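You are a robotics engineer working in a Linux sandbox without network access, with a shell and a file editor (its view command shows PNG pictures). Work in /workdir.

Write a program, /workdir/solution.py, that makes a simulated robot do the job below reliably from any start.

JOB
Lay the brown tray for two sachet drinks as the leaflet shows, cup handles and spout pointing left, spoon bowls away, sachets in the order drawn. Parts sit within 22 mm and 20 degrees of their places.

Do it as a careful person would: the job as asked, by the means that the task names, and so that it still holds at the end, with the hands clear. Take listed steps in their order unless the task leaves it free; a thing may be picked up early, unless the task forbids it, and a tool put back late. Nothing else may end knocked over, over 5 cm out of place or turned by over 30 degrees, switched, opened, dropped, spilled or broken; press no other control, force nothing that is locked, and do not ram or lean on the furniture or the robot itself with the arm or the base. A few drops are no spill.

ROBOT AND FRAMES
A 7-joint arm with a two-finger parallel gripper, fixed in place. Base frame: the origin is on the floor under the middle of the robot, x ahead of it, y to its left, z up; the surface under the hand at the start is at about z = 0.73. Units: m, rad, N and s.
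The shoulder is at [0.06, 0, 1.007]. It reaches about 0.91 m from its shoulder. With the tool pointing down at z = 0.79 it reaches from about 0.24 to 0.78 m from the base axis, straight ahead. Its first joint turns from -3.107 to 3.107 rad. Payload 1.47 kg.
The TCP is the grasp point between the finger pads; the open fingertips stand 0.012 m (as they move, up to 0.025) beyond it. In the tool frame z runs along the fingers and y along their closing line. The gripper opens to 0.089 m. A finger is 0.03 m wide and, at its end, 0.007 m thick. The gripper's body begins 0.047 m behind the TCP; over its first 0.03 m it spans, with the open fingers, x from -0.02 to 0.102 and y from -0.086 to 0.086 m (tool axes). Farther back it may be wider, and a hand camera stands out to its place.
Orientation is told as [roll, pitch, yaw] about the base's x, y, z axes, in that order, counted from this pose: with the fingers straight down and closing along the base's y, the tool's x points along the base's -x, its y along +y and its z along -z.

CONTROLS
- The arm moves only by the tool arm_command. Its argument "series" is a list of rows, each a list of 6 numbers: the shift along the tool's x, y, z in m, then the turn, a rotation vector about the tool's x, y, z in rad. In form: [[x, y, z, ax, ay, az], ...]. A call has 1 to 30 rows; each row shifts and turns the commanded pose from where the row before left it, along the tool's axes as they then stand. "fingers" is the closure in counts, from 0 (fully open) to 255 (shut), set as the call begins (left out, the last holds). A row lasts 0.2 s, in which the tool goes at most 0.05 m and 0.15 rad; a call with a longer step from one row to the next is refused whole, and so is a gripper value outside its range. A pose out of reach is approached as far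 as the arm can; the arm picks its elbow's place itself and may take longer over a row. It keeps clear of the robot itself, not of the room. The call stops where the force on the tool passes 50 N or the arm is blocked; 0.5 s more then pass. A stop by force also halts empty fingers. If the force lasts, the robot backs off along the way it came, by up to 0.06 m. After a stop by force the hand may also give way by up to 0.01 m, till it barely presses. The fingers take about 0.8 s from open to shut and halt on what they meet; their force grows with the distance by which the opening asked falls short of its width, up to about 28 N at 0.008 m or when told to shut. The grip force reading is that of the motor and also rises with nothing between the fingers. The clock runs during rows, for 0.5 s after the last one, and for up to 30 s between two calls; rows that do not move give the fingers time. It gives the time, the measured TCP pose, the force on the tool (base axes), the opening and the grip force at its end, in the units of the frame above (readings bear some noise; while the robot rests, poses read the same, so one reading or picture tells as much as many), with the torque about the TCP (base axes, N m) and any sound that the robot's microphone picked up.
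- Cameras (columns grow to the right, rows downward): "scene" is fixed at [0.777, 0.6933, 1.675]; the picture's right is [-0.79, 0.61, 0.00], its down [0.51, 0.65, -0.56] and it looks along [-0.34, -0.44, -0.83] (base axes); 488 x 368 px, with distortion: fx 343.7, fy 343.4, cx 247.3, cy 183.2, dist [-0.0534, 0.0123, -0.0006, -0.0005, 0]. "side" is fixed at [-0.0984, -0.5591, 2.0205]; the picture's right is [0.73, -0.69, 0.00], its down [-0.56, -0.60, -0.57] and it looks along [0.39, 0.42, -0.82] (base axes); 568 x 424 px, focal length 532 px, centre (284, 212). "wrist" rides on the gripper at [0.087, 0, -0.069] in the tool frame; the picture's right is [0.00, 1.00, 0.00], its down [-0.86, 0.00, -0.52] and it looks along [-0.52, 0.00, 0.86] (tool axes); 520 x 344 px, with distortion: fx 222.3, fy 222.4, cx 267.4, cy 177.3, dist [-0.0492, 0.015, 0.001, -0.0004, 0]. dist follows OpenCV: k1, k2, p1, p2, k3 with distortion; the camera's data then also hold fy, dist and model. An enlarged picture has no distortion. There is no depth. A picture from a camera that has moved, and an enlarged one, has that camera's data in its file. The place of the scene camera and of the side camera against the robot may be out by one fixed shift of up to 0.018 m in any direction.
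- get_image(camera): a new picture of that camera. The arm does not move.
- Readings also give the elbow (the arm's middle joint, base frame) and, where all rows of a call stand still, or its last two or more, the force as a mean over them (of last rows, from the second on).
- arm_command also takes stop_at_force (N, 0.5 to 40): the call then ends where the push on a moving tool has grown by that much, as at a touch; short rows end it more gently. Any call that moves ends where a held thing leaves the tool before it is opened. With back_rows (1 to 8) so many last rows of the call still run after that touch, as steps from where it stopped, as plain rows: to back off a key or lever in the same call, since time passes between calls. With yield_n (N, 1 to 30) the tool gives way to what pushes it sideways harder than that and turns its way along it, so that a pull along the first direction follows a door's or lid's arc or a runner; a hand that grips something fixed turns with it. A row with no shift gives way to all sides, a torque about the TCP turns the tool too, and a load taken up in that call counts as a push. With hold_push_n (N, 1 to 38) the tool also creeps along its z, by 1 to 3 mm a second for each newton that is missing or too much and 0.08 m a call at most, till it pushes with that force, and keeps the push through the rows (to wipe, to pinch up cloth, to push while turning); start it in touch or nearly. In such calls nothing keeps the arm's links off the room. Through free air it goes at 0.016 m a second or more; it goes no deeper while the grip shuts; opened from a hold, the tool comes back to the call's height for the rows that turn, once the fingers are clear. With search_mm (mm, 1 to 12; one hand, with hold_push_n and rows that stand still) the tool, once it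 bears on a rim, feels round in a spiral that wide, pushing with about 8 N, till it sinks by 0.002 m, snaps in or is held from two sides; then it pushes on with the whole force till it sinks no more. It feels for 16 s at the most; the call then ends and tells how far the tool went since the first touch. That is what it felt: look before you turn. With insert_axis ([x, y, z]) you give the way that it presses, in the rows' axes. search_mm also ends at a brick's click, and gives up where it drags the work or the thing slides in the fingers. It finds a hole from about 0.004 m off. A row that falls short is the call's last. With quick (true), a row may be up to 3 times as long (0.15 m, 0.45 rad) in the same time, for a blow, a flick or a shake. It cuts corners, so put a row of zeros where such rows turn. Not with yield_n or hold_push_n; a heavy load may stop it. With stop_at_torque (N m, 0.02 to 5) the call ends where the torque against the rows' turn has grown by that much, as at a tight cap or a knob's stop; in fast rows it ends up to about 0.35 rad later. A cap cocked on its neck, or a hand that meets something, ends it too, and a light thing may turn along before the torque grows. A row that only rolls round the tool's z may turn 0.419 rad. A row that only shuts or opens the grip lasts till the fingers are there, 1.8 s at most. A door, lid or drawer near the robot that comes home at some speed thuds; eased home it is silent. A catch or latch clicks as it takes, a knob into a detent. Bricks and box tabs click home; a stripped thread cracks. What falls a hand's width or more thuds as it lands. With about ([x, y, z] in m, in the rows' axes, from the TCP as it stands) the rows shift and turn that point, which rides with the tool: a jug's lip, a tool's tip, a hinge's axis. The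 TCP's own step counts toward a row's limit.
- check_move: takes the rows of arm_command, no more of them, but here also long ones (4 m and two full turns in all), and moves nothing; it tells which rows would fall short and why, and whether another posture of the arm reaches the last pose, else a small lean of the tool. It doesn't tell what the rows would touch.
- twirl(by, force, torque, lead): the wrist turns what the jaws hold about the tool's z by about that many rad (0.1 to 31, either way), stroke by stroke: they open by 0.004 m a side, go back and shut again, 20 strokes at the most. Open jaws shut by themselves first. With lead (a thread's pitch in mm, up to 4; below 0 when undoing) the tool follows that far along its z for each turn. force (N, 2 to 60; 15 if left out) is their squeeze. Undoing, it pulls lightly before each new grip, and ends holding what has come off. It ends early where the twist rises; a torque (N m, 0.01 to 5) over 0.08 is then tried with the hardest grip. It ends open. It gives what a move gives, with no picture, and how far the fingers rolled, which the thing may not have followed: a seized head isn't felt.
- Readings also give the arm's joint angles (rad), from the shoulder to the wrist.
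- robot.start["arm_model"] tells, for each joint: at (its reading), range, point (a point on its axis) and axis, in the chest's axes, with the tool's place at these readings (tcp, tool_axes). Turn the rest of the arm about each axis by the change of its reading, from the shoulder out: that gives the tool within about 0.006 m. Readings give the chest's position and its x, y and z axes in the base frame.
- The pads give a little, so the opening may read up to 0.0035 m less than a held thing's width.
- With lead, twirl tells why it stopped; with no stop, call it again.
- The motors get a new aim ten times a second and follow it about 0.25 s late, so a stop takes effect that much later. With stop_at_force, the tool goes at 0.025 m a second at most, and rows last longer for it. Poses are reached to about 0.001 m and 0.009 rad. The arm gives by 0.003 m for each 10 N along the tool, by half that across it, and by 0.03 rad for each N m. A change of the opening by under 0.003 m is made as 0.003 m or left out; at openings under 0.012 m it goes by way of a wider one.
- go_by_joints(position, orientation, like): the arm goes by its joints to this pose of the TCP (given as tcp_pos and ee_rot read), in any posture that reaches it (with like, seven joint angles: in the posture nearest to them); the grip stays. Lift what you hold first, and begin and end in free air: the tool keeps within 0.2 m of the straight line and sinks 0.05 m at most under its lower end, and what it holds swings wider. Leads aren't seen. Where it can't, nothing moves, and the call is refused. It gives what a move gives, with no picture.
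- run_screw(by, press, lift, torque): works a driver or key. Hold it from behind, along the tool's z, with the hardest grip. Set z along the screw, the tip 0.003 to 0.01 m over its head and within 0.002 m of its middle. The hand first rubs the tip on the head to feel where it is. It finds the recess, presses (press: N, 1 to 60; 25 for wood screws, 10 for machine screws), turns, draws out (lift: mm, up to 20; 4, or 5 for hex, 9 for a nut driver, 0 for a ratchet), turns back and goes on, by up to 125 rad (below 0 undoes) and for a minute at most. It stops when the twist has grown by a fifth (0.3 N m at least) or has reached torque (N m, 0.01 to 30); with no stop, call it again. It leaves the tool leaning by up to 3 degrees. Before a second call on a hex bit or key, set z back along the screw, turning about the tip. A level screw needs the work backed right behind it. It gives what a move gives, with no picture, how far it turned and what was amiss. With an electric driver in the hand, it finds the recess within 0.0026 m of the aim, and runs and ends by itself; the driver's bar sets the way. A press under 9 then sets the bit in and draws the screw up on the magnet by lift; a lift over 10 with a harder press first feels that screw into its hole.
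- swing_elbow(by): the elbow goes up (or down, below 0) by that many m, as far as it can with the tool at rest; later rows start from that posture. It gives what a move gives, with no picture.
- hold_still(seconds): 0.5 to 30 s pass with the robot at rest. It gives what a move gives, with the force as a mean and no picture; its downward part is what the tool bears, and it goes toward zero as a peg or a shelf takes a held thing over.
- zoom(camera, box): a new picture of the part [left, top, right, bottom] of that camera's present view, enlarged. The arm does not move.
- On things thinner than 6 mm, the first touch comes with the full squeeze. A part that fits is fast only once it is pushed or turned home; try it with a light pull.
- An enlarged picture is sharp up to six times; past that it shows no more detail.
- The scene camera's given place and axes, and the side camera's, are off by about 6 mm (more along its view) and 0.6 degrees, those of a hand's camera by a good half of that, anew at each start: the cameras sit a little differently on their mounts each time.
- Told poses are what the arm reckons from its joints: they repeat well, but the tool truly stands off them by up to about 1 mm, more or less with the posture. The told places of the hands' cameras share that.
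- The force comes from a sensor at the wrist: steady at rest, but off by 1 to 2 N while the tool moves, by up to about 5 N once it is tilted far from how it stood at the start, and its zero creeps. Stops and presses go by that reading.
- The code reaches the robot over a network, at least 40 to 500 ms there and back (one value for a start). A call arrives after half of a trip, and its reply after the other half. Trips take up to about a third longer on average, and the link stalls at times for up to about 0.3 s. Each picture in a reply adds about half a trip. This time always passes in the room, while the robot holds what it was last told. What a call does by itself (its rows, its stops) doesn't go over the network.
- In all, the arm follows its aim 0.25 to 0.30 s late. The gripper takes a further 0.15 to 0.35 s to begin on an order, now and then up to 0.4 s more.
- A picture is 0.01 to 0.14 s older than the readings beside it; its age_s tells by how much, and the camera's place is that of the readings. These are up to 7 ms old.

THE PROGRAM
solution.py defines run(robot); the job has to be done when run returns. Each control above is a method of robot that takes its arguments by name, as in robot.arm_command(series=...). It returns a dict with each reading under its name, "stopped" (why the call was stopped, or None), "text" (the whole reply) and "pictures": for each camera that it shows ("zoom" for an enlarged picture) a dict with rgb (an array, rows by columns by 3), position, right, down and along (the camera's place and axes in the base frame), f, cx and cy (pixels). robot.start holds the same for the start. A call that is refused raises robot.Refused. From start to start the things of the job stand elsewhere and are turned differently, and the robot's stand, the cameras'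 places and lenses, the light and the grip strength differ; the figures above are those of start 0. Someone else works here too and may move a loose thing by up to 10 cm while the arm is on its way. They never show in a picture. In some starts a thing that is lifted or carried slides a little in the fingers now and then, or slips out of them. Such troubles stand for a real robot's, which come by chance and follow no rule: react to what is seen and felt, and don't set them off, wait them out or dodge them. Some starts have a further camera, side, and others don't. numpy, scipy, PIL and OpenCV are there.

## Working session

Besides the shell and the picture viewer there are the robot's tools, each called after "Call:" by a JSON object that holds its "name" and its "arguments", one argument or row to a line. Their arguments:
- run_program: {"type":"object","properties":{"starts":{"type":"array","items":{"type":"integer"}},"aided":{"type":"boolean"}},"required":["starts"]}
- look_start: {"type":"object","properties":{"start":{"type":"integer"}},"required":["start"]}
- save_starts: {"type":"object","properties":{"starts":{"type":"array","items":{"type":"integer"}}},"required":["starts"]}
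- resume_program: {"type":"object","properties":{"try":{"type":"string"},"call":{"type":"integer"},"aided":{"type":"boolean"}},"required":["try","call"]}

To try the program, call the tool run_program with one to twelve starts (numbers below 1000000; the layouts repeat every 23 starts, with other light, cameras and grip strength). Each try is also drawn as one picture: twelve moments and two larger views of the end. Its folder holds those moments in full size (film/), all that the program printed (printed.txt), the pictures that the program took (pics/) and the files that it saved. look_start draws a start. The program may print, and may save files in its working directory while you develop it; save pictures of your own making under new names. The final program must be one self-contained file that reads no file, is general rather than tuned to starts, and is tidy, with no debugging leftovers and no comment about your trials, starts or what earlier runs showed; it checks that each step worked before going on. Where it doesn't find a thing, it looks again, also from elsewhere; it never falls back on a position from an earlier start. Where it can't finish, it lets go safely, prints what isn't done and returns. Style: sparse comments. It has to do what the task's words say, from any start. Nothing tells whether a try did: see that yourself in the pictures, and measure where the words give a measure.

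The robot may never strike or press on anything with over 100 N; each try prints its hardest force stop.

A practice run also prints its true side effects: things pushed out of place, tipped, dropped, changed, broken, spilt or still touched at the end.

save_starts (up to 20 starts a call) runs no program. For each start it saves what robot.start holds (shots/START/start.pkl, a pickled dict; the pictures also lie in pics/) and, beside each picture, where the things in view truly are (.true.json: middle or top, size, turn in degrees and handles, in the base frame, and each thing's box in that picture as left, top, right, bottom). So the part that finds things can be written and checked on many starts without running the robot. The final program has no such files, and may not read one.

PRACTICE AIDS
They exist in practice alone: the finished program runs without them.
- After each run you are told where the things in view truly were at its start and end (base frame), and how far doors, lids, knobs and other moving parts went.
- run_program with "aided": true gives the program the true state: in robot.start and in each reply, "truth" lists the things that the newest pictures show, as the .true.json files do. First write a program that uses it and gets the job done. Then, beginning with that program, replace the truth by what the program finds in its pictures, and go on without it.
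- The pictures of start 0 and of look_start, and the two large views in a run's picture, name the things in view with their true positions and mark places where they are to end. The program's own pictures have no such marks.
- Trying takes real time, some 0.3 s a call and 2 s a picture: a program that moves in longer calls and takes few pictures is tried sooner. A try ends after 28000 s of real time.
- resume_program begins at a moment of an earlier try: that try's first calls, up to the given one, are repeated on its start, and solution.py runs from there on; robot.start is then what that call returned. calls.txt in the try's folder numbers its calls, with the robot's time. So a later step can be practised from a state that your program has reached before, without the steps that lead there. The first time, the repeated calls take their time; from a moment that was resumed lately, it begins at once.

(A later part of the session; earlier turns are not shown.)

```bash
cd /workdir; cat > stats.py <<'E'
import json,glob,collections,pickle
import numpy as np
T=collections.defaultdict(list)
for s in range(23):
    seen={}
    for f in glob.glob(f'shots/{s}/pics/*.true.json'):
        for t in json.load(open(f))['things']:
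            seen[(t['name'],tuple(t['centre']))]=t
    for (n,c),t in sorted(seen.items()): T[n].append((s,t))
    d=pickle.load(open(f'shots/{s}/start.pkl','rb'))
    print(s,d['tcp_pos'],d['ee_rot'],list(d['pictures']),d['joint angles'])
for n,l in T.items():
    print(n)
    for s,t in l: print('  ',s,t['centre'],t['size'],t['yaw'],t['tilt'],t['foot_top_z'],t.get('handles',''))
E
python3 stats.py > stats.txt; head -c 29000 stats.txt
```

```text
0 [0.4518, 0.1438, 1.0484] [-0.001, 0.002, 0.0] ['scene', 'wrist', 'side'] [1.66, -0.518, -1.049, 2.004, -0.449, 1.433, -2.4]
1 [0.2493, 0.4314, 1.0785] [0.0, 0.0, 0.002] ['scene', 'wrist', 'side'] [1.14, -0.026, 0.017, 1.752, 0.0, 1.415, -1.986]
2 [0.3057, 0.4097, 1.0312] [0.0, 0.0, 0.0] ['scene', 'wrist', 'side'] [1.03, -0.005, 0.0, 1.861, 0.0, 1.285, -2.112]
3 [0.44, -0.1608, 1.0526] [0.0, 0.0, 0.0] ['scene', 'wrist', 'side'] [-0.806, -0.244, 0.36, 2.033, 0.087, 1.337, 2.663]
4 [0.4443, 0.0943, 1.0561] [0.0, 0.0, 0.0] ['scene', 'wrist', 'side'] [1.55, -0.646, -0.979, 2.046, -0.524, 1.504, -2.426]
5 [0.2446, 0.32, 1.0454] [-0.004, -0.002, 0.005] ['scene', 'wrist', 'side'] [1.056, -0.372, -0.007, 2.183, -0.005, 1.332, -2.094]
6 [0.3944, 0.2417, 1.086] [0.0, 0.0, 0.0] ['scene', 'wrist', 'side'] [0.761, -0.223, -0.119, 1.934, -0.026, 1.429, -2.492]
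7 [0.3738, 0.0756, 1.0783] [0.0, 0.0, 0.0] ['scene', 'wrist', 'side'] [1.21, -0.735, -0.654, 2.187, -0.421, 1.578, -2.452]
8 [0.4484, 0.0793, 1.0633] [0.002, -0.002, 0.002] ['scene', 'wrist', 'side'] [1.525, -0.653, -0.979, 2.023, -0.529, 1.527, -2.461]
9 [0.454, -0.1486, 1.0242] [0.0, 0.0, 0.0] ['scene', 'wrist', 'side'] [-0.75, -0.208, 0.356, 2.082, 0.075, 1.255, 2.716]
10 [0.4147, 0.2051, 1.0694] [0.0, 0.0, 0.0] ['scene', 'wrist', 'side'] [1.134, -0.278, -0.527, 1.991, -0.141, 1.393, -2.492]
11 [0.4214, -0.1932, 1.0348] [0.0, 0.0, 0.0] ['scene', 'wrist', 'side'] [-0.747, -0.239, 0.229, 2.089, 0.056, 1.286, 2.601]
12 [0.4501, 0.0257, 1.0025] [-0.002, -0.002, -0.002] ['scene', 'wrist', 'side'] [1.463, -0.792, -1.065, 2.183, -0.681, 1.45, -2.482]
13 [0.4711, 0.2513, 1.0197] [0.0, 0.0, 0.002] ['scene', 'wrist', 'side'] [0.485, 0.012, 0.063, 1.874, -0.002, 1.255, -2.594]
14 [0.4189, -0.0231, 1.0327] [0.0, 0.0, 0.0] ['scene', 'wrist', 'side'] [1.297, -0.899, -0.932, 2.194, -0.681, 1.587, -2.555]
15 [0.3708, 0.1252, 1.0503] [0.0, 0.0, 0.0] ['scene', 'wrist', 'side'] [1.281, -0.668, -0.66, 2.246, -0.393, 1.463, -2.361]
16 [0.4317, 0.281, 1.0944] [0.0, -0.002, 0.0] ['scene', 'wrist', 'side'] [0.644, -0.04, 0.003, 1.721, 0.0, 1.459, -2.494]
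17 [0.1741, 0.4191, 1.0515] [0.002, 0.0, 0.002] ['scene', 'wrist', 'side'] [1.286, -0.154, 0.017, 1.965, 0.002, 1.33, -1.84]
18 [0.3754, 0.1119, 1.0909] [0.0, 0.0, 0.002] ['scene', 'wrist', 'side'] [1.204, -0.632, -0.602, 2.128, -0.34, 1.557, -2.44]
19 [0.4805, 0.0868, 1.0073] [0.0, 0.0, 0.0] ['scene', 'wrist', 'side'] [1.646, -0.581, -1.185, 2.063, -0.548, 1.356, -2.487]
20 [0.2367, 0.2681, 1.073] [0.0, 0.0, 0.0] ['scene', 'wrist', 'side'] [0.986, -0.536, 0.002, 2.232, 0.0, 1.445, -2.154]
21 [0.4574, -0.2759, 1.0224] [0.0, -0.002, 0.002] ['scene', 'wrist', 'side'] [-0.564, 0.017, -0.045, 1.861, 0.002, 1.262, 2.531]
22 [0.3508, 0.1619, 1.0976] [-0.002, -0.002, 0.004] ['scene', 'wrist', 'side'] [1.089, -0.548, -0.417, 2.121, -0.215, 1.531, -2.409]
berry sachet
   0 [0.664, -0.275, 0.775] [0.065, 0.009, 0.082] -90.0 2 [0.734, 0.816] 
   1 [0.614, -0.325, 0.775] [0.065, 0.009, 0.082] -90.0 2 [0.734, 0.816] 
   2 [0.614, -0.225, 0.775] [0.065, 0.009, 0.082] -90.0 2 [0.734, 0.816] 
   3 [0.664, -0.325, 0.775] [0.065, 0.009, 0.082] -90.0 2 [0.734, 0.816] 
   4 [0.614, -0.375, 0.775] [0.065, 0.009, 0.082] -90.0 2 [0.734, 0.816] 
   5 [0.664, -0.375, 0.775] [0.065, 0.009, 0.082] -90.0 2 [0.734, 0.816] 
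   6 [0.614, -0.225, 0.775] [0.065, 0.009, 0.082] -90.0 2 [0.734, 0.816] 
   7 [0.614, -0.275, 0.775] [0.065, 0.009, 0.082] -90.0 2 [0.734, 0.816] 
   8 [0.664, -0.325, 0.775] [0.065, 0.009, 0.082] -90.0 2 [0.734, 0.816] 
   9 [0.614, -0.275, 0.775] [0.065, 0.009, 0.082] -90.0 2 [0.734, 0.816] 
   10 [0.614, -0.325, 0.775] [0.065, 0.009, 0.082] -90.0 2 [0.734, 0.816] 
   11 [0.664, -0.375, 0.775] [0.065, 0.009, 0.082] -90.0 2 [0.734, 0.816] 
   12 [0.664, -0.325, 0.775] [0.065, 0.009, 0.082] -90.0 2 [0.734, 0.816] 
   13 [0.664, -0.275, 0.775] [0.065, 0.009, 0.082] -90.0 2 [0.734, 0.816] 
   14 [0.664, -0.325, 0.775] [0.065, 0.009, 0.082] -90.0 2 [0.734, 0.816] 
   15 [0.664, -0.325, 0.775] [0.065, 0.009, 0.082] -90.0 2 [0.734, 0.816] 
   16 [0.614, -0.375, 0.775] [0.065, 0.009, 0.082] -90.0 2 [0.734, 0.816] 
   17 [0.664, -0.225, 0.775] [0.065, 0.009, 0.082] -90.0 2 [0.734, 0.816] 
   18 [0.664, -0.225, 0.775] [0.065, 0.009, 0.082] -90.0 2 [0.734, 0.816] 
   19 [0.614, -0.475, 0.775] [0.065, 0.009, 0.082] -90.0 2 [0.734, 0.816] 
   20 [0.614, -0.275, 0.775] [0.065, 0.009, 0.082] -90.0 2 [0.734, 0.816] 
   21 [0.664, -0.375, 0.775] [0.065, 0.009, 0.082] -90.0 2 [0.734, 0.816] 
   22 [0.614, -0.325, 0.775] [0.065, 0.009, 0.082] -90.0 2 [0.734, 0.816] 
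cup
   0 [0.529, -0.264, 0.76] [0.121, 0.094, 0.06] 25.0 0 [0.73, 0.79] [[0.581, -0.24, 0.772]]
   0 [0.543, 0.352, 0.76] [0.121, 0.094, 0.06] 5.0 0 [0.73, 0.79] [[0.599, 0.357, 0.772]]
   1 [0.483, -0.348, 0.76] [0.121, 0.094, 0.06] -6.0 0 [0.73, 0.79] [[0.54, -0.354, 0.772]]
   1 [0.5, 0.303, 0.76] [0.121, 0.094, 0.06] 4.0 0 [0.73, 0.79] [[0.557, 0.307, 0.772]]
   2 [0.466, -0.239, 0.76] [0.121, 0.094, 0.06] 20.0 0 [0.73, 0.79] [[0.519, -0.219, 0.772]]
   2 [0.507, 0.396, 0.76] [0.121, 0.094, 0.06] 2.0 0 [0.73, 0.79] [[0.564, 0.398, 0.772]]
   3 [0.529, -0.314, 0.76] [0.121, 0.094, 0.06] 25.0 0 [0.73, 0.79] [[0.581, -0.29, 0.772]]
   3 [0.529, 0.295, 0.76] [0.121, 0.094, 0.06] -25.0 0 [0.73, 0.79] [[0.58, 0.271, 0.772]]
   4 [0.451, -0.395, 0.76] [0.121, 0.094, 0.06] 77.0 0 [0.73, 0.79] [[0.464, -0.34, 0.772]]
   4 [0.476, 0.242, 0.76] [0.121, 0.094, 0.06] -18.0 0 [0.73, 0.79] [[0.53, 0.224, 0.772]]
   5 [0.532, -0.372, 0.76] [0.121, 0.094, 0.06] 29.0 0 [0.73, 0.79] [[0.582, -0.345, 0.772]]
   5 [0.548, 0.249, 0.76] [0.121, 0.094, 0.06] -20.0 0 [0.73, 0.79] [[0.601, 0.229, 0.772]]
   6 [0.479, -0.214, 0.76] [0.121, 0.094, 0.06] 25.0 0 [0.73, 0.79] [[0.53, -0.19, 0.772]]
   6 [0.479, 0.394, 0.76] [0.121, 0.094, 0.06] -25.0 0 [0.73, 0.79] [[0.53, 0.37, 0.772]]
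   7 [0.471, 0.347, 0.76] [0.121, 0.094, 0.06] -12.0 0 [0.73, 0.79] [[0.527, 0.336, 0.772]]
   7 [0.479, -0.264, 0.76] [0.121, 0.094, 0.06] 25.0 0 [0.73, 0.79] [[0.531, -0.24, 0.772]]
   8 [0.521, 0.298, 0.76] [0.121, 0.094, 0.06] -27.0 0 [0.73, 0.79] [[0.571, 0.272, 0.772]]
   8 [0.529, -0.314, 0.76] [0.121, 0.094, 0.06] 25.0 0 [0.73, 0.79] [[0.581, -0.29, 0.772]]
   9 [0.479, -0.264, 0.76] [0.121, 0.094, 0.06] 25.0 0 [0.73, 0.79] [[0.531, -0.24, 0.772]]
   9 [0.494, 0.356, 0.76] [0.121, 0.094, 0.06] -3.0 0 [0.73, 0.79] [[0.55, 0.354, 0.772]]
   10 [0.479, -0.314, 0.76] [0.121, 0.094, 0.06] 25.0 0 [0.73, 0.79] [[0.53, -0.29, 0.772]]
   10 [0.518, 0.309, 0.76] [0.121, 0.094, 0.06] 5.0 0 [0.73, 0.79] [[0.574, 0.315, 0.772]]
   11 [0.488, -0.374, 0.76] [0.121, 0.094, 0.06] 96.0 0 [0.73, 0.79] [[0.482, -0.318, 0.772]]
   11 [0.571, 0.282, 0.76] [0.121, 0.094, 0.06] -2.0 0 [0.73, 0.79] [[0.627, 0.28, 0.772]]
   12 [0.526, 0.299, 0.76] [0.121, 0.094, 0.06] -14.0 0 [0.73, 0.79] [[0.581, 0.285, 0.772]]
   12 [0.529, -0.314, 0.76] [0.121, 0.094, 0.06] 25.0 0 [0.73, 0.79] [[0.581, -0.29, 0.772]]
   13 [0.529, -0.264, 0.76] [0.121, 0.094, 0.06] 25.0 0 [0.73, 0.79] [[0.581, -0.24, 0.772]]
   13 [0.544, 0.387, 0.76] [0.121, 0.094, 0.06] 6.0 0 [0.73, 0.79] [[0.6, 0.393, 0.772]]
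   14 [0.528, -0.364, 0.76] [0.121, 0.094, 0.06] 101.0 0 [0.73, 0.79] [[0.517, -0.308, 0.772]]
   14 [0.529, 0.295, 0.76] [0.121, 0.094, 0.06] -25.0 0 [0.73, 0.79] [[0.58, 0.271, 0.772]]
   15 [0.529, -0.314, 0.76] [0.121, 0.094, 0.06] 25.0 0 [0.73, 0.79] [[0.581, -0.29, 0.772]]
   15 [0.549, 0.294, 0.76] [0.121, 0.094, 0.06] -20.0 0 [0.73, 0.79] [[0.602, 0.275, 0.772]]
   16 [0.479, -0.364, 0.76] [0.121, 0.094, 0.06] 25.0 0 [0.73, 0.79] [[0.531, -0.34, 0.772]]
   16 [0.563, 0.241, 0.76] [0.121, 0.094, 0.06] 4.0 0 [0.73, 0.79] [[0.62, 0.246, 0.772]]
   17 [0.508, -0.237, 0.76] [0.121, 0.094, 0.06] 13.0 0 [0.73, 0.79] [[0.563, -0.225, 0.772]]
   17 [0.555, 0.391, 0.76] [0.121, 0.094, 0.06] -8.0 0 [0.73, 0.79] [[0.611, 0.383, 0.772]]
   18 [0.529, -0.214, 0.76] [0.121, 0.094, 0.06] 25.0 0 [0.73, 0.79] [[0.581, -0.19, 0.772]]
   18 [0.557, 0.395, 0.76] [0.121, 0.094, 0.06] -22.0 0 [0.73, 0.79] [[0.61, 0.374, 0.772]]
   19 [0.479, -0.464, 0.76] [0.121, 0.094, 0.06] 25.0 0 [0.73, 0.79] [[0.531, -0.44, 0.772]]
   19 [0.479, 0.145, 0.76] [0.121, 0.094, 0.06] -25.0 0 [0.73, 0.79] [[0.53, 0.121, 0.772]]
   20 [0.453, -0.266, 0.76] [0.121, 0.094, 0.06] 12.0 0 [0.73, 0.79] [[0.508, -0.255, 0.772]]
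   20 [0.487, 0.35, 0.76] [0.121, 0.094, 0.06] -21.0 0 [0.73, 0.79] [[0.54, 0.329, 0.772]]
   21 [0.529, -0.364, 0.76] [0.121, 0.094, 0.06] 25.0 0 [0.73, 0.79] [[0.581, -0.34, 0.772]]
   21 [0.568, 0.248, 0.76] [0.121, 0.094, 0.06] -21.0 0 [0.73, 0.79] [[0.621, 0.228, 0.772]]
   22 [0.479, -0.314, 0.76] [0.121, 0.094, 0.06] 25.0 0 [0.73, 0.79] [[0.531, -0.29, 0.772]]
   22 [0.516, 0.301, 0.76] [0.121, 0.094, 0.06] -34.0 0 [0.73, 0.79] [[0.563, 0.27, 0.772]]
hot water pot
   0 [0.715, 0.337, 0.776] [0.138, 0.074, 0.092] 107.0 0 [0.73, 0.822] 
   1 [0.68, 0.373, 0.776] [0.138, 0.074, 0.092] -38.0 0 [0.73, 0.822] 
   2 [0.646, 0.482, 0.776] [0.138, 0.074, 0.092] -88.0 0 [0.73, 0.822] 
   3 [0.756, 0.365, 0.776] [0.138, 0.074, 0.092] -30.0 0 [0.73, 0.822] 
   4 [0.65, 0.363, 0.776] [0.138, 0.074, 0.092] 150.0 0 [0.73, 0.822] 
   5 [0.714, 0.255, 0.776] [0.138, 0.074, 0.092] -7.0 0 [0.73, 0.822] 
   6 [0.696, 0.487, 0.776] [0.138, 0.074, 0.092] -141.0 0 [0.73, 0.822] 
   7 [0.659, 0.353, 0.776] [0.138, 0.074, 0.092] -70.0 0 [0.73, 0.822] 
   8 [0.723, 0.38, 0.776] [0.138, 0.074, 0.092] -80.0 0 [0.73, 0.822] 
   9 [0.649, 0.325, 0.776] [0.138, 0.074, 0.092] -115.0 0 [0.73, 0.822] 
   10 [0.699, 0.327, 0.776] [0.138, 0.074, 0.092] 34.0 0 [0.73, 0.822] 
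   11 [0.704, 0.315, 0.776] [0.138, 0.074, 0.092] -75.0 0 [0.73, 0.822] 
   12 [0.795, 0.33, 0.776] [0.138, 0.074, 0.092] -28.0 0 [0.73, 0.822] 
   13 [0.695, 0.386, 0.776] [0.138, 0.074, 0.092] -102.0 0 [0.73, 0.822] 
   14 [0.721, 0.331, 0.776] [0.138, 0.074, 0.092] -43.0 0 [0.73, 0.822] 
   15 [0.761, 0.311, 0.776] [0.138, 0.074, 0.092] 59.0 0 [0.73, 0.822] 
   16 [0.737, 0.263, 0.776] [0.138, 0.074, 0.092] 137.0 0 [0.73, 0.822] 
   17 [0.735, 0.421, 0.776] [0.138, 0.074, 0.092] -79.0 0 [0.73, 0.822] 
   18 [0.738, 0.464, 0.776] [0.138, 0.074, 0.092] -160.0 0 [0.73, 0.822] 
   19 [0.672, 0.234, 0.776] [0.138, 0.074, 0.092] 138.0 0 [0.73, 0.822] 
   20 [0.665, 0.379, 0.776] [0.138, 0.074, 0.092] -66.0 0 [0.73, 0.822] 
   21 [0.783, 0.29, 0.776] [0.138, 0.074, 0.092] -71.0 0 [0.73, 0.822] 
   22 [0.679, 0.286, 0.776] [0.138, 0.074, 0.092] -129.0 0 [0.73, 0.822] 
leaflet
   0 [0.774, 0.009, 0.863] [0.42, 0.193, 0.265] -98.0 0 [0.73, 0.995] 
   6 [0.707, 0.123, 0.863] [0.42, 0.193, 0.265] -84.0 0 [0.73, 0.995] 
   7 [0.712, -0.006, 0.863] [0.42, 0.193, 0.265] -87.0 0 [0.73, 0.995] 
   8 [0.77, -0.033, 0.863] [0.42, 0.193, 0.265] -96.0 0 [0.73, 0.995] 
   9 [0.737, 0.002, 0.863] [0.42, 0.193, 0.265] -78.0 0 [0.73, 0.995] 
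   11 [0.771, -0.061, 0.863] [0.42, 0.193, 0.265] -78.0 0 [0.73, 0.995] 
   12 [0.78, 0.006, 0.863] [0.42, 0.193, 0.265] -83.0 0 [0.73, 0.995] 
   14 [0.764, -0.019, 0.863] [0.42, 0.193, 0.265] -93.0 0 [0.73, 0.995] 
   18 [0.736, 0.09, 0.863] [0.42, 0.193, 0.265] -88.0 0 [0.73, 0.995] 
   21 [0.791, -0.054, 0.863] [0.42, 0.193, 0.265] -92.0 0 [0.73, 0.995] 
lemon sachet
   0 [0.632, -0.275, 0.775] [0.065, 0.009, 0.082] -90.0 2 [0.734, 0.816] 
   1 [0.582, -0.325, 0.775] [0.065, 0.009, 0.082] -90.0 2 [0.734, 0.816] 
   2 [0.582, -0.225, 0.775] [0.065, 0.009, 0.082] -90.0 2 [0.734, 0.816] 
   3 [0.632, -0.325, 0.775] [0.065, 0.009, 0.082] -90.0 2 [0.734, 0.816] 
   4 [0.582, -0.375, 0.775] [0.065, 0.009, 0.082] -90.0 2 [0.734, 0.816] 
   5 [0.632, -0.375, 0.775] [0.065, 0.009, 0.082] -90.0 2 [0.734, 0.816] 
   6 [0.582, -0.225, 0.775] [0.065, 0.009, 0.082] -90.0 2 [0.734, 0.816] 
   7 [0.582, -0.275, 0.775] [0.065, 0.009, 0.082] -90.0 2 [0.734, 0.816] 
   8 [0.632, -0.325, 0.775] [0.065, 0.009, 0.082] -90.0 2 [0.734, 0.816] 
   9 [0.582, -0.275, 0.775] [0.065, 0.009, 0.082] -90.0 2 [0.734, 0.816] 
   10 [0.582, -0.325, 0.775] [0.065, 0.009, 0.082] -90.0 2 [0.734, 0.816] 
   11 [0.632, -0.375, 0.775] [0.065, 0.009, 0.082] -90.0 2 [0.734, 0.816] 
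   12 [0.632, -0.325, 0.775] [0.065, 0.009, 0.082] -90.0 2 [0.734, 0.816] 
   13 [0.632, -0.275, 0.775] [0.065, 0.009, 0.082] -90.0 2 [0.734, 0.816] 
   14 [0.632, -0.325, 0.775] [0.065, 0.009, 0.082] -90.0 2 [0.734, 0.816] 
   15 [0.632, -0.325, 0.775] [0.065, 0.009, 0.082] -90.0 2 [0.734, 0.816] 
   16 [0.582, -0.375, 0.775] [0.065, 0.009, 0.082] -90.0 2 [0.734, 0.816] 
   17 [0.632, -0.225, 0.775] [0.065, 0.009, 0.082] -90.0 2 [0.734, 0.816] 
   18 [0.632, -0.225, 0.775] [0.065, 0.009, 0.082] -90.0 2 [0.734, 0.816] 
   19 [0.582, -0.475, 0.775] [0.065, 0.009, 0.082] -90.0 2 [0.734, 0.816] 
   20 [0.582, -0.275, 0.775] [0.065, 0.009, 0.082] -90.0 2 [0.734, 0.816] 
   21 [0.632, -0.375, 0.775] [0.065, 0.009, 0.082] -90.0 2 [0.734, 0.816] 
   22 [0.582, -0.325, 0.775] [0.065, 0.009, 0.082] -90.0 2 [0.734, 0.816] 
orange sachet
   0 [0.696, -0.275, 0.775] [0.065, 0.009, 0.082] -90.0 2 [0.734, 0.816] 
   1 [0.646, -0.325, 0.775] [0.065, 0.009, 0.082] -90.0 2 [0.734, 0.816] 
   2 [0.646, -0.225, 0.775] [0.065, 0.009, 0.082] -90.0 2 [0.734, 0.816] 
   3 [0.696, -0.325, 0.775] [0.065, 0.009, 0.082] -90.0 2 [0.734, 0.816] 
   4 [0.646, -0.375, 0.775] [0.065, 0.009, 0.082] -90.0 2 [0.734, 0.816] 
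   5 [0.696, -0.375, 0.775] [0.065, 0.009, 0.082] -90.0 2 [0.734, 0.816] 
   6 [0.646, -0.225, 0.775] [0.065, 0.009, 0.082] -90.0 2 [0.734, 0.816] 
   7 [0.646, -0.275, 0.775] [0.065, 0.009, 0.082] -90.0 2 [0.734, 0.816] 
   8 [0.696, -0.325, 0.775] [0.065, 0.009, 0.082] -90.0 2 [0.734, 0.816] 
   9 [0.646, -0.275, 0.775] [0.065, 0.009, 0.082] -90.0 2 [0.734, 0.816] 
   10 [0.646, -0.325, 0.775] [0.065, 0.009, 0.082] -90.0 2 [0.734, 0.816] 
   11 [0.696, -0.375, 0.775] [0.065, 0.009, 0.082] -90.0 2 [0.734, 0.816] 
   12 [0.696, -0.325, 0.775] [0.065, 0.009, 0.082] -90.0 2 [0.734, 0.816] 
   13 [0.696, -0.275, 0.775] [0.065, 0.009, 0.082] -90.0 2 [0.734, 0.816] 
   14 [0.696, -0.325, 0.775] [0.065, 0.009, 0.082] -90.0 2 [0.734, 0.816] 
   15 [0.696, -0.325, 0.775] [0.065, 0.009, 0.082] -90.0 2 [0.734, 0.816] 
   16 [0.646, -0.375, 0.775] [0.065, 0.009, 0.082] -90.0 2 [0.734, 0.816] 
   17 [0.696, -0.225, 0.775] [0.065, 0.009, 0.082] -90.0 2 [0.734, 0.816] 
   18 [0.696, -0.225, 0.775] [0.065, 0.009, 0.082] -90.0 2 [0.734, 0.816] 
   19 [0.646, -0.475, 0.775] [0.065, 0.009, 0.082] -90.0 2 [0.734, 0.816] 
   20 [0.646, -0.275, 0.775] [0.065, 0.009, 0.082] -90.0 2 [0.734, 0.816] 
   21 [0.696, -0.375, 0.775] [0.065, 0.009, 0.082] -90.0 2 [0.734, 0.816] 
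   22 [0.646, -0.325, 0.775] [0.065, 0.009, 0.082] -90.0 2 [0.734, 0.816] 
pot lid
   0 [0.737, 0.477, 0.743] [0.068, 0.068, 0.027] 37.0 0 [0.73, 0.757] 
   1 [0.4, 0.558, 0.743] [0.068, 0.068, 0.027] -106.0 0 [0.73, 0.757] 
   2 [0.401, 0.649, 0.743] [0.068, 0.068, 0.027] 45.0 0 [0.73, 0.757] 
   3 [0.327, 0.491, 0.744] [0.068, 0.068, 0.027] -109.0 0 [0.73, 0.757] 
   4 [0.284, 0.511, 0.743] [0.068, 0.068, 0.027] 62.0 0 [0.73, 0.757] 
   5 [0.642, 0.436, 0.744] [0.068, 0.068, 0.027] -63.0 0 [0.73, 0.757] 
   6 [0.309, 0.569, 0.744] [0.068, 0.068, 0.027] -130.0 0 [0.73, 0.757] 
   7 [0.337, 0.547, 0.743] [0.068, 0.068, 0.027] -88.0 0 [0.73, 0.757] 
   8 [0.365, 0.547, 0.743] [0.068, 0.068, 0.027] -134.0 0 [0.73, 0.757] 
   9 [0.295, 0.564, 0.743] [0.068, 0.068, 0.027] 169.0 0 [0.73, 0.757] 
   10 [0.281, 0.503, 0.743] [0.068, 0.068, 0.027] 77.0 0 [0.73, 0.757] 
   11 [0.385, 0.494, 0.743] [0.068, 0.068, 0.027] -88.0 0 [0.73, 0.757] 
   12 [0.378, 0.596, 0.743] [0.068, 0.068, 0.027] -37.0 0 [0.73, 0.757] 
   13 [0.377, 0.529, 0.744] [0.068, 0.068, 0.027] -36.0 0 [0.73, 0.757] 
   14 [0.327, 0.584, 0.743] [0.068, 0.068, 0.027] -109.0 0 [0.73, 0.757] 
   15 [0.458, 0.584, 0.743] [0.068, 0.068, 0.027] 24.0 0 [0.73, 0.757] 
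   16 [0.303, 0.479, 0.743] [0.068, 0.068, 0.027] 90.0 0 [0.73, 0.757] 
   17 [0.317, 0.591, 0.743] [0.068, 0.068, 0.027] 83.0 0 [0.73, 0.757] 
   18 [0.345, 0.57, 0.744] [0.068, 0.068, 0.027] -93.0 0 [0.73, 0.757] 
   19 [0.556, 0.402, 0.743] [0.068, 0.068, 0.027] -83.0 0 [0.73, 0.757] 
   20 [0.345, 0.514, 0.744] [0.068, 0.068, 0.027] -76.0 0 [0.73, 0.757] 
   21 [0.392, 0.45, 0.743] [0.068, 0.068, 0.027] -150.0 0 [0.73, 0.757] 
   22 [0.303, 0.495, 0.743] [0.068, 0.068, 0.027] -78.0 0 [0.73, 0.757] 
sachet rack
   0 [0.506, -0.427, 0.746] [0.074, 0.092, 0.032] -169.0 0 [0.73, 0.762] 
   1 [0.447, -0.507, 0.746] [0.074, 0.092, 0.032] 159.0 0 [0.73, 0.762] 
   2 [0.441, -0.396, 0.746] [0.074, 0.092, 0.032] 147.0 0 [0.73, 0.762] 
   3 [0.817, -0.324, 0.746] [0.074, 0.092, 0.032] 76.0 0 [0.73, 0.762] 
   4 [0.56, -0.532, 0.746] [0.074, 0.092, 0.032] -171.0 0 [0.73, 0.762] 
   5 [0.46, -0.547, 0.746] [0.074, 0.092, 0.032] -104.0 0 [0.73, 0.762] 
   6 [0.456, -0.369, 0.746] [0.074, 0.092, 0.032] 14.0 0 [0.73, 0.762] 
   7 [0.45, -0.39, 0.746] [0.074, 0.092, 0.032] 0.0 0 [0.73, 0.762] 
   8 [0.533, -0.475, 0.746] [0.074, 0.092, 0.032] -6.0 0 [0.73, 0.762] 
   9 [0.496, -0.431, 0.746] [0.074, 0.092, 0.032] -93.0 0 [0.73, 0.762] 
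   10 [0.444, -0.475, 0.746] [0.074, 0.092, 0.032] 8.0 0 [0.73, 0.762] 
   11 [0.491, -0.547, 0.746] [0.074, 0.092, 0.032] 117.0 0 [0.73, 0.762] 
   12 [0.373, -0.501, 0.746] [0.074, 0.092, 0.032] -44.0 0 [0.73, 0.762] 
   13 [0.562, -0.483, 0.746] [0.074, 0.092, 0.032] -37.0 0 [0.73, 0.762] 
   14 [0.762, -0.39, 0.746] [0.074, 0.092, 0.032] 14.0 0 [0.73, 0.762] 
   15 [0.815, -0.404, 0.746] [0.074, 0.092, 0.032] -29.0 0 [0.73, 0.762] 
   16 [0.516, -0.511, 0.746] [0.074, 0.092, 0.032] 11.0 0 [0.73, 0.762] 
   17 [0.596, -0.367, 0.746] [0.074, 0.092, 0.032] -115.0 0 [0.73, 0.762] 
   18 [0.519, -0.35, 0.746] [0.074, 0.092, 0.032] -12.0 0 [0.73, 0.762] 
   19 [0.465, -0.603, 0.746] [0.074, 0.092, 0.032] -86.0 0 [0.73, 0.762] 
   20 [0.531, -0.426, 0.746] [0.074, 0.092, 0.032] -111.0 0 [0.73, 0.762] 
   21 [0.493, -0.581, 0.746] [0.074, 0.092, 0.032] 88.0 0 [0.73, 0.762] 
   22 [0.407, -0.487, 0.746] [0.074, 0.092, 0.032] -76.0 0 [0.73, 0.762] 
saucer
   0 [0.353, -0.288, 0.739] [0.147, 0.143, 0.018] -86.0 0 [0.73, 0.748] 
   0 [0.362, 0.399, 0.739] [0.147, 0.143, 0.018] -95.0 0 [0.73, 0.748] 
   1 [0.285, 0.407, 0.739] [0.147, 0.143, 0.018] 108.0 0 [0.73, 0.748] 
   1 [0.298, -0.363, 0.739] [0.147, 0.143, 0.018] -92.0 0 [0.73, 0.748] 
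   2 [0.281, -0.259, 0.739] [0.147, 0.143, 0.018] -90.0 0 [0.73, 0.748] 
   2 [0.301, 0.438, 0.739] [0.147, 0.143, 0.018] -87.0 0 [0.73, 0.748] 
   3 [0.342, -0.399, 0.739] [0.147, 0.143, 0.018] 107.0 0 [0.73, 0.748] 
   3 [0.351, 0.325, 0.739] [0.147, 0.143, 0.018] -96.0 0 [0.73, 0.748] 
   4 [0.291, -0.44, 0.739] [0.147, 0.143, 0.018] -101.0 0 [0.73, 0.748] 
   4 [0.303, 0.314, 0.739] [0.147, 0.143, 0.018] -101.0 0 [0.73, 0.748] 
   5 [0.346, 0.3, 0.739] [0.147, 0.143, 0.018] -95.0 0 [0.73, 0.748] 
   5 [0.353, -0.399, 0.739] [0.147, 0.143, 0.018] -96.0 0 [0.73, 0.748] 
   6 [0.304, -0.235, 0.739] [0.147, 0.143, 0.018] -99.0 0 [0.73, 0.748] 
   6 [0.311, 0.425, 0.739] [0.147, 0.143, 0.018] -95.0 0 [0.73, 0.748] 
   7 [0.277, -0.313, 0.739] [0.147, 0.143, 0.018] -111.0 0 [0.73, 0.748] 
   7 [0.289, 0.36, 0.739] [0.147, 0.143, 0.018] -91.0 0 [0.73, 0.748] 
   8 [0.315, 0.378, 0.739] [0.147, 0.143, 0.018] -114.0 0 [0.73, 0.748] 
   8 [0.35, -0.35, 0.739] [0.147, 0.143, 0.018] -84.0 0 [0.73, 0.748] 
   9 [0.301, -0.301, 0.739] [0.147, 0.143, 0.018] -98.0 0 [0.73, 0.748] 
   9 [0.302, 0.377, 0.739] [0.147, 0.143, 0.018] -104.0 0 [0.73, 0.748] 
   10 [0.294, -0.358, 0.739] [0.147, 0.143, 0.018] -89.0 0 [0.73, 0.748] 
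   10 [0.355, 0.307, 0.739] [0.147, 0.143, 0.018] -92.0 0 [0.73, 0.748] 
   11 [0.338, 0.295, 0.739] [0.147, 0.143, 0.018] -86.0 0 [0.73, 0.748] 
   11 [0.339, -0.412, 0.739] [0.147, 0.143, 0.018] -5.0 0 [0.73, 0.748] 
   12 [0.35, -0.339, 0.739] [0.147, 0.143, 0.018] -82.0 0 [0.73, 0.748] 
   12 [0.356, 0.341, 0.739] [0.147, 0.143, 0.018] -83.0 0 [0.73, 0.748] 
   13 [0.357, -0.298, 0.739] [0.147, 0.143, 0.018] -96.0 0 [0.73, 0.748] 
   13 [0.362, 0.377, 0.739] [0.147, 0.143, 0.018] -84.0 0 [0.73, 0.748] 
   14 [0.344, 0.32, 0.739] [0.147, 0.143, 0.018] -91.0 0 [0.73, 0.748] 
   14 [0.353, -0.362, 0.739] [0.147, 0.143, 0.018] -83.0 0 [0.73, 0.748] 
   15 [0.35, -0.384, 0.739] [0.147, 0.143, 0.018] -99.0 0 [0.73, 0.748] 
   15 [0.362, 0.393, 0.739] [0.147, 0.143, 0.018] -87.0 0 [0.73, 0.748] 
   16 [0.306, -0.39, 0.739] [0.147, 0.143, 0.018] -95.0 0 [0.73, 0.748] 
   16 [0.341, 0.273, 0.739] [0.147, 0.143, 0.018] -90.0 0 [0.73, 0.748] 
   17 [0.322, -0.269, 0.739] [0.147, 0.143, 0.018] 52.0 0 [0.73, 0.748] 
   17 [0.349, 0.414, 0.739] [0.147, 0.143, 0.018] -91.0 0 [0.73, 0.748] 
   18 [0.349, -0.247, 0.739] [0.147, 0.143, 0.018] -83.0 0 [0.73, 0.748] 
   18 [0.379, 0.413, 0.739] [0.147, 0.143, 0.018] -91.0 0 [0.73, 0.748] 
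   19 [0.277, -0.511, 0.739] [0.147, 0.143, 0.018] -22.0 0 [0.73, 0.748] 
   19 [0.304, 0.325, 0.739] [0.147, 0.143, 0.018] 179.0 0 [0.73, 0.748] 
   20 [0.281, -0.329, 0.739] [0.147, 0.143, 0.018] -170.0 0 [0.73, 0.748] 
   20 [0.302, 0.365, 0.739] [0.147, 0.143, 0.018] -86.0 0 [0.73, 0.748] 
   21 [0.359, 0.271, 0.739] [0.147, 0.143, 0.018] -94.0 0 [0.73, 0.748] 
   21 [0.362, -0.444, 0.739] [0.147, 0.143, 0.018] -93.0 0 [0.73, 0.748] 
   22 [0.289, 0.337, 0.739] [0.147, 0.143, 0.018] -70.0 0 [0.73, 0.748] 
   22 [0.292, -0.332, 0.739] [0.147, 0.143, 0.018] 176.0 0 [0.73, 0.748] 
serving tray
   0 [0.47, 0.04, 0.74] [0.45, 0.29, 0.02] -90.0 0 [0.73, 0.75] 
   1 [0.432, -0.024, 0.74] [0.45, 0.29, 0.02] -88.0 0 [0.73, 0.75] 
   2 [0.42, 0.09, 0.74] [0.45, 0.29, 0.02] -90.0 0 [0.73, 0.75] 
   3 [0.47, -0.01, 0.74] [0.45, 0.29, 0.02] -90.0 0 [0.73, 0.75] 
   4 [0.455, -0.069, 0.74] [0.45, 0.29, 0.02] -88.0 0 [0.73, 0.75] 
   5 [0.47, -0.06, 0.74] [0.45, 0.29, 0.02] -90.0 0 [0.73, 0.75] 
   6 [0.42, 0.09, 0.74] [0.45, 0.29, 0.02] -90.0 0 [0.73, 0.75] 
   7 [0.42, 0.04, 0.74] [0.45, 0.29, 0.02] -90.0 0 [0.73, 0.75] 
   8 [0.47, -0.01, 0.74] [0.45, 0.29, 0.02] -90.0 0 [0.73, 0.75] 
   9 [0.42, 0.04, 0.74] [0.45, 0.29, 0.02] -90.0 0 [0.73, 0.75] 
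   10 [0.42, -0.01, 0.74] [0.45, 0.29, 0.02] -90.0 0 [0.73, 0.75] 
   11 [0.47, -0.06, 0.74] [0.45, 0.29, 0.02] -90.0 0 [0.73, 0.75] 
   12 [0.47, -0.01, 0.74] [0.45, 0.29, 0.02] -90.0 0 [0.73, 0.75] 
   13 [0.47, 0.04, 0.74] [0.45, 0.29, 0.02] -90.0 0 [0.73, 0.75] 
   14 [0.494, -0.023, 0.74] [0.45, 0.29, 0.02] -90.0 0 [0.73, 0.75] 
   15 [0.47, -0.01, 0.74] [0.45, 0.29, 0.02] -90.0 0 [0.73, 0.75] 
   16 [0.42, -0.06, 0.74] [0.45, 0.29, 0.02] -90.0 0 [0.73, 0.75] 
   17 [0.47, 0.09, 0.74] [0.45, 0.29, 0.02] -90.0 0 [0.73, 0.75] 
   18 [0.47, 0.09, 0.74] [0.45, 0.29, 0.02] -90.0 0 [0.73, 0.75] 
   19 [0.42, -0.16, 0.74] [0.45, 0.29, 0.02] -90.0 0 [0.73, 0.75] 
   20 [0.42, 0.04, 0.74] [0.45, 0.29, 0.02] -90.0 0 [0.73, 0.75] 
   21 [0.47, -0.06, 0.74] [0.45, 0.29, 0.02] -90.0 0 [0.73, 0.75] 
   22 [0.42, -0.01, 0.74] [0.45, 0.29, 0.02] -90.0 0 [0.73, 0.75] 
spoon
   0 [0.507, 0.529, 0.809] [0.176, 0.038, 0.014] 167.0 122 [0.731, 0.888] 
   0 [0.515, 0.509, 0.809] [0.176, 0.038, 0.014] -130.0 49 [0.738, 0.881] 
   1 [0.481, 0.416, 0.809] [0.176, 0.038, 0.014] -162.0 49 [0.738, 0.881] 
   1 [0.484, 0.437, 0.809] [0.176, 0.038, 0.014] 136.0 122 [0.731, 0.888] 
   2 [0.455, 0.515, 0.809] [0.176, 0.038, 0.014] -156.0 49 [0.738, 0.881] 
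   2 [0.457, 0.536, 0.809] [0.176, 0.038, 0.014] 142.0 122 [0.731, 0.888] 
   3 [0.537, 0.426, 0.809] [0.176, 0.038, 0.014] -178.0 49 [0.738, 0.881] 
   3 [0.546, 0.445, 0.809] [0.176, 0.038, 0.014] 120.0 122 [0.731, 0.888] 
   4 [0.48, 0.369, 0.809] [0.176, 0.038, 0.014] -158.0 49 [0.738, 0.881] 
   4 [0.482, 0.39, 0.809] [0.176, 0.038, 0.014] 139.0 122 [0.731, 0.888] 
   5 [0.507, 0.392, 0.809] [0.176, 0.038, 0.014] -161.0 49 [0.738, 0.881] 
   5 [0.511, 0.413, 0.809] [0.176, 0.038, 0.014] 137.0 122 [0.731, 0.888] 
   6 [0.49, 0.516, 0.809] [0.176, 0.038, 0.014] -157.0 49 [0.738, 0.881] 
   6 [0.492, 0.537, 0.809] [0.176, 0.038, 0.014] 140.0 122 [0.731, 0.888] 
   7 [0.473, 0.532, 0.809] [0.176, 0.038, 0.014] 154.0 122 [0.731, 0.888] 
   7 [0.476, 0.512, 0.809] [0.176, 0.038, 0.014] -144.0 49 [0.738, 0.881] 
   8 [0.583, 0.455, 0.809] [0.176, 0.038, 0.014] 148.0 122 [0.731, 0.888] 
   8 [0.584, 0.434, 0.809] [0.176, 0.038, 0.014] -149.0 49 [0.738, 0.881] 
   9 [0.493, 0.505, 0.809] [0.176, 0.038, 0.014] -154.0 49 [0.738, 0.881] 
   9 [0.493, 0.525, 0.809] [0.176, 0.038, 0.014] 144.0 122 [0.731, 0.888] 
   10 [0.461, 0.48, 0.809] [0.176, 0.038, 0.014] 147.0 122 [0.731, 0.888] 
   10 [0.462, 0.459, 0.809] [0.176, 0.038, 0.014] -150.0 49 [0.738, 0.881] 
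   11 [0.529, 0.402, 0.809] [0.176, 0.038, 0.014] -177.0 49 [0.738, 0.881] 
   11 [0.538, 0.421, 0.809] [0.176, 0.038, 0.014] 120.0 122 [0.731, 0.888] 
   12 [0.505, 0.415, 0.809] [0.176, 0.038, 0.014] -156.0 49 [0.738, 0.881] 
   12 [0.507, 0.436, 0.809] [0.176, 0.038, 0.014] 142.0 122 [0.731, 0.888] 
   13 [0.533, 0.507, 0.809] [0.176, 0.038, 0.014] -171.0 49 [0.738, 0.881] 
   13 [0.54, 0.526, 0.809] [0.176, 0.038, 0.014] 127.0 122 [0.731, 0.888] 
   14 [0.548, 0.416, 0.809] [0.176, 0.038, 0.014] -168.0 49 [0.738, 0.881] 
   14 [0.554, 0.435, 0.809] [0.176, 0.038, 0.014] 129.0 122 [0.731, 0.888] 
   15 [0.587, 0.415, 0.809] [0.176, 0.038, 0.014] -157.0 49 [0.738, 0.881] 
   15 [0.589, 0.435, 0.809] [0.176, 0.038, 0.014] 140.0 122 [0.731, 0.888] 
   16 [0.516, 0.374, 0.809] [0.176, 0.038, 0.014] -177.0 49 [0.738, 0.881] 
   16 [0.525, 0.393, 0.809] [0.176, 0.038, 0.014] 120.0 122 [0.731, 0.888] 
   17 [0.52, 0.554, 0.809] [0.176, 0.038, 0.014] 170.0 122 [0.731, 0.888] 
   17 [0.529, 0.535, 0.809] [0.176, 0.038, 0.014] -127.0 49 [0.738, 0.881] 
   18 [0.536, 0.55, 0.809] [0.176, 0.038, 0.014] -150.0 49 [0.738, 0.881] 
   18 [0.536, 0.571, 0.809] [0.176, 0.038, 0.014] 147.0 122 [0.731, 0.888] 
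   19 [0.467, 0.265, 0.809] [0.176, 0.038, 0.014] -157.0 49 [0.738, 0.881] 
   19 [0.469, 0.285, 0.809] [0.176, 0.038, 0.014] 140.0 122 [0.731, 0.888] 
   20 [0.487, 0.493, 0.809] [0.176, 0.038, 0.014] -168.0 49 [0.738, 0.881] 
   20 [0.492, 0.513, 0.809] [0.176, 0.038, 0.014] 130.0 122 [0.731, 0.888] 
   21 [0.529, 0.39, 0.809] [0.176, 0.038, 0.014] -159.0 49 [0.738, 0.881] 
   21 [0.532, 0.411, 0.809] [0.176, 0.038, 0.014] 139.0 122 [0.731, 0.888] 
   22 [0.462, 0.474, 0.809] [0.176, 0.038, 0.014] 159.0 122 [0.731, 0.888] 
   22 [0.466, 0.453, 0.809] [0.176, 0.038, 0.014] -139.0 49 [0.738, 0.881] 
sugar bowl
   0 [0.614, -0.462, 0.757] [0.058, 0.058, 0.055] 21.0 0 [0.73, 0.785] 
   1 [0.647, -0.427, 0.757] [0.058, 0.058, 0.055] -111.0 0 [0.73, 0.785] 
   2 [0.559, -0.397, 0.757] [0.058, 0.058, 0.055] -178.0 0 [0.73, 0.785] 
   3 [0.556, -0.504, 0.757] [0.058, 0.058, 0.055] -61.0 0 [0.73, 0.785] 
   4 [0.665, -0.505, 0.757] [0.058, 0.058, 0.055] -66.0 0 [0.73, 0.785] 
   5 [0.741, -0.486, 0.757] [0.058, 0.058, 0.055] -54.0 0 [0.73, 0.785] 
   6 [0.688, -0.33, 0.757] [0.058, 0.058, 0.055] 142.0 0 [0.73, 0.785] 
   7 [0.565, -0.452, 0.757] [0.058, 0.058, 0.055] -150.0 0 [0.73, 0.785] 
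   8 [0.747, -0.455, 0.757] [0.058, 0.058, 0.055] -35.0 0 [0.73, 0.785] 
   9 [0.607, -0.411, 0.757] [0.058, 0.058, 0.055] -150.0 0 [0.73, 0.785] 
   10 [0.557, -0.522, 0.757] [0.058, 0.058, 0.055] -164.0 0 [0.73, 0.785] 
   11 [0.677, -0.51, 0.757] [0.058, 0.058, 0.055] 6.0 0 [0.73, 0.785] 
   12 [0.613, -0.483, 0.757] [0.058, 0.058, 0.055] 165.0 0 [0.73, 0.785] 
   13 [0.673, -0.432, 0.757] [0.058, 0.058, 0.055] 63.0 0 [0.73, 0.785] 
   14 [0.631, -0.504, 0.757] [0.058, 0.058, 0.055] 62.0 0 [0.73, 0.785] 
   15 [0.55, -0.502, 0.757] [0.058, 0.058, 0.055] 0.0 0 [0.73, 0.785] 
   16 [0.661, -0.534, 0.757] [0.058, 0.058, 0.055] -109.0 0 [0.73, 0.785] 
   17 [0.722, -0.37, 0.757] [0.058, 0.058, 0.055] 130.0 0 [0.73, 0.785] 
   18 [0.658, -0.346, 0.757] [0.058, 0.058, 0.055] -78.0 0 [0.73, 0.785] 
   19 [0.639, -0.557, 0.757] [0.058, 0.058, 0.055] -88.0 0 [0.73, 0.785] 
   20 [0.65, -0.429, 0.757] [0.058, 0.058, 0.055] -173.0 0 [0.73, 0.785] 
   21 [0.578, -0.492, 0.757] [0.058, 0.058, 0.055] 87.0 0 [0.73, 0.785] 
   22 [0.619, -0.425, 0.757] [0.058, 0.058, 0.055] -72.0 0 [0.73, 0.785] 
sugar lid
   0 [0.39, -0.449, 0.743] [0.058, 0.058, 0.027] 19.0 0 [0.73, 0.757] 
   1 [0.312, -0.534, 0.743] [0.058, 0.058, 0.027] -50.0 0 [0.73, 0.757] 
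   2 [0.301, -0.396, 0.743] [0.058, 0.058, 0.027] -174.0 0 [0.73, 0.757] 
   3 [0.426, -0.567, 0.743] [0.058, 0.058, 0.027] 137.0 0 [0.73, 0.757] 
   4 [0.308, -0.593, 0.743] [0.058, 0.058, 0.027] -54.0 0 [0.73, 0.757] 
   5 [0.323, -0.573, 0.743] [0.058, 0.058, 0.027] -18.0 0 [0.73, 0.757] 
   6 [0.292, -0.415, 0.743] [0.058, 0.058, 0.027] 128.0 0 [0.73, 0.757] 
   7 [0.438, -0.493, 0.743] [0.058, 0.058, 0.027] -41.0 0 [0.73, 0.757] 
   8 [0.438, -0.559, 0.743] [0.058, 0.058, 0.027] 19.0 0 [0.73, 0.757] 
   9 [0.319, -0.467, 0.743] [0.058, 0.058, 0.027] 119.0 0 [0.73, 0.757] 
   10 [0.616, -0.431, 0.743] [0.058, 0.058, 0.027] -78.0 0 [0.73, 0.757] 
   11 [0.326, -0.561, 0.743] [0.058, 0.058, 0.027] 56
```

Call:
{"name": "look_start", "arguments": {
  "start": 6
}}

```text
t: 0.0
tcp_pos: [0.3944, 0.2417, 1.086]
ee_rot: [0.0, 0.0, 0.0]
wrist_force: [0.0, 0.0, 0.0]
wrist_torque: [0.0, 0.0, 0.0]
width: 0.0888
gripper_force: 0.0
joint angles: [0.761, -0.223, -0.119, 1.934, -0.026, 1.429, -2.492]
elbow: [0.0541, -0.0141, 1.3042]
chest position: [-0.0001, 0.0001, 1.007]
chest axes: [[1.0, 0.0, 0.0], [0.0, 1.0, 0.0], [0.0, 0.0, 1.0]]
pictures: runs/003_start6/pics/000_scene.png, runs/003_start6/pics/000_wrist.png, runs/003_start6/pics/000_side.png
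```

```bash
cd /workdir; tail -n 15 stats.txt; cat > lib0.py <<'E'
import numpy as np, cv2, pickle
from scipy.spatial.transform import Rotation as Rot
R0 = np.diag([-1., 1., -1.])
def rpy2R(r): return Rot.from_euler('xyz', r).as_matrix() @ R0
def R2rpy(R): return Rot.from_matrix(R @ R0.T).as_euler('xyz')
class Arm:
    def __init__(s, robot):
        s.r = robot; s.upd(robot.start)
    def upd(s, o):
        s.o = o; s.p = np.array(o['tcp_pos'], float); s.R = rpy2R(o['ee_rot']); s.q = np.array(o['joint angles'])
        return o
    def rows(s, p, R, step=0.045, astep=0.14):
        rv = Rot.from_matrix(s.R.T @ R).as_rotvec()
        n = int(max(1, np.ceil(np.linalg.norm(p - s.p) / step), np.ceil(np.linalg.norm(rv) / astep)))
        out = []; Rc = s.R
        for i in range(n):
            out.append([float(v) for v in list(Rc.T @ (p - s.p) / n) + list(rv / n)])
            Rc = Rc @ Rot.from_rotvec(rv / n).as_matrix()
        return out
    def go(s, p, R=None, step=0.045, **kw):
        p = np.array(p, float); R = s.R if R is None else R
        rows = s.rows(p, R, step)
        for i in range(0, len(rows), 30):
            o = s.upd(s.r.arm_command(series=rows[i:i+30], **kw))
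        return o
E
cat lib0.py > solution.py; cat >> solution.py <<'E'
def run(robot):
    a = Arm(robot)
    o = a.go([0.45, 0.1, 1.05], rpy2R([0, -0.3, 0]))
    print(o['text'], list(o), list(o['pictures']))
    o = a.go([0.50, 0.1, 1.02], rpy2R([0, -0.5, 0]))
    print(o['text'])
    o = robot.get_image(camera='wrist'); print(o['text'], list(o))
    for box in ([130,40,400,220],[160,60,270,135],[250,60,360,135],[160,130,270,205],[250,130,360,205]):
        o = robot.zoom(camera='wrist', box=box); print(o['text'], {k:(v.shape if k=='rgb' else v) for k,v in o['pictures']['zoom'].items()})
    o = robot.zoom(camera='side', box=[230,30,440,180])
    o = robot.zoom(camera='side', box=[315,110,405,175])
E
```

```text
   17 [0.394, -0.443, 0.743] [0.058, 0.058, 0.027] -173.0 0 [0.73, 0.757] 
   18 [0.375, -0.389, 0.743] [0.058, 0.058, 0.027] -157.0 0 [0.73, 0.757] 
   19 [0.295, -0.666, 0.743] [0.058, 0.058, 0.027] -86.0 0 [0.73, 0.757] 
   20 [0.366, -0.48, 0.743] [0.058, 0.058, 0.027] 59.0 0 [0.73, 0.757] 
   21 [0.33, -0.581, 0.743] [0.058, 0.058, 0.027] -112.0 0 [0.73, 0.757] 
   22 [0.53, -0.475, 0.743] [0.058, 0.058, 0.027] -167.0 0 [0.73, 0.757] 
spoon pot
   1 [0.496, 0.425, 0.78] [0.083, 0.083, 0.1] -96.0 0 [0.73, 0.83] 
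   2 [0.47, 0.525, 0.78] [0.083, 0.083, 0.1] -90.0 0 [0.73, 0.83] 
   4 [0.495, 0.379, 0.78] [0.083, 0.083, 0.1] -93.0 0 [0.73, 0.83] 
   5 [0.523, 0.401, 0.78] [0.083, 0.083, 0.1] -95.0 0 [0.73, 0.83] 
   10 [0.476, 0.471, 0.78] [0.083, 0.083, 0.1] -85.0 0 [0.73, 0.83] 
   13 [0.55, 0.512, 0.78] [0.083, 0.083, 0.1] -105.0 0 [0.73, 0.83] 
   16 [0.534, 0.378, 0.78] [0.083, 0.083, 0.1] -111.0 0 [0.73, 0.83] 
   19 [0.482, 0.274, 0.78] [0.083, 0.083, 0.1] -92.0 0 [0.73, 0.83] 
```

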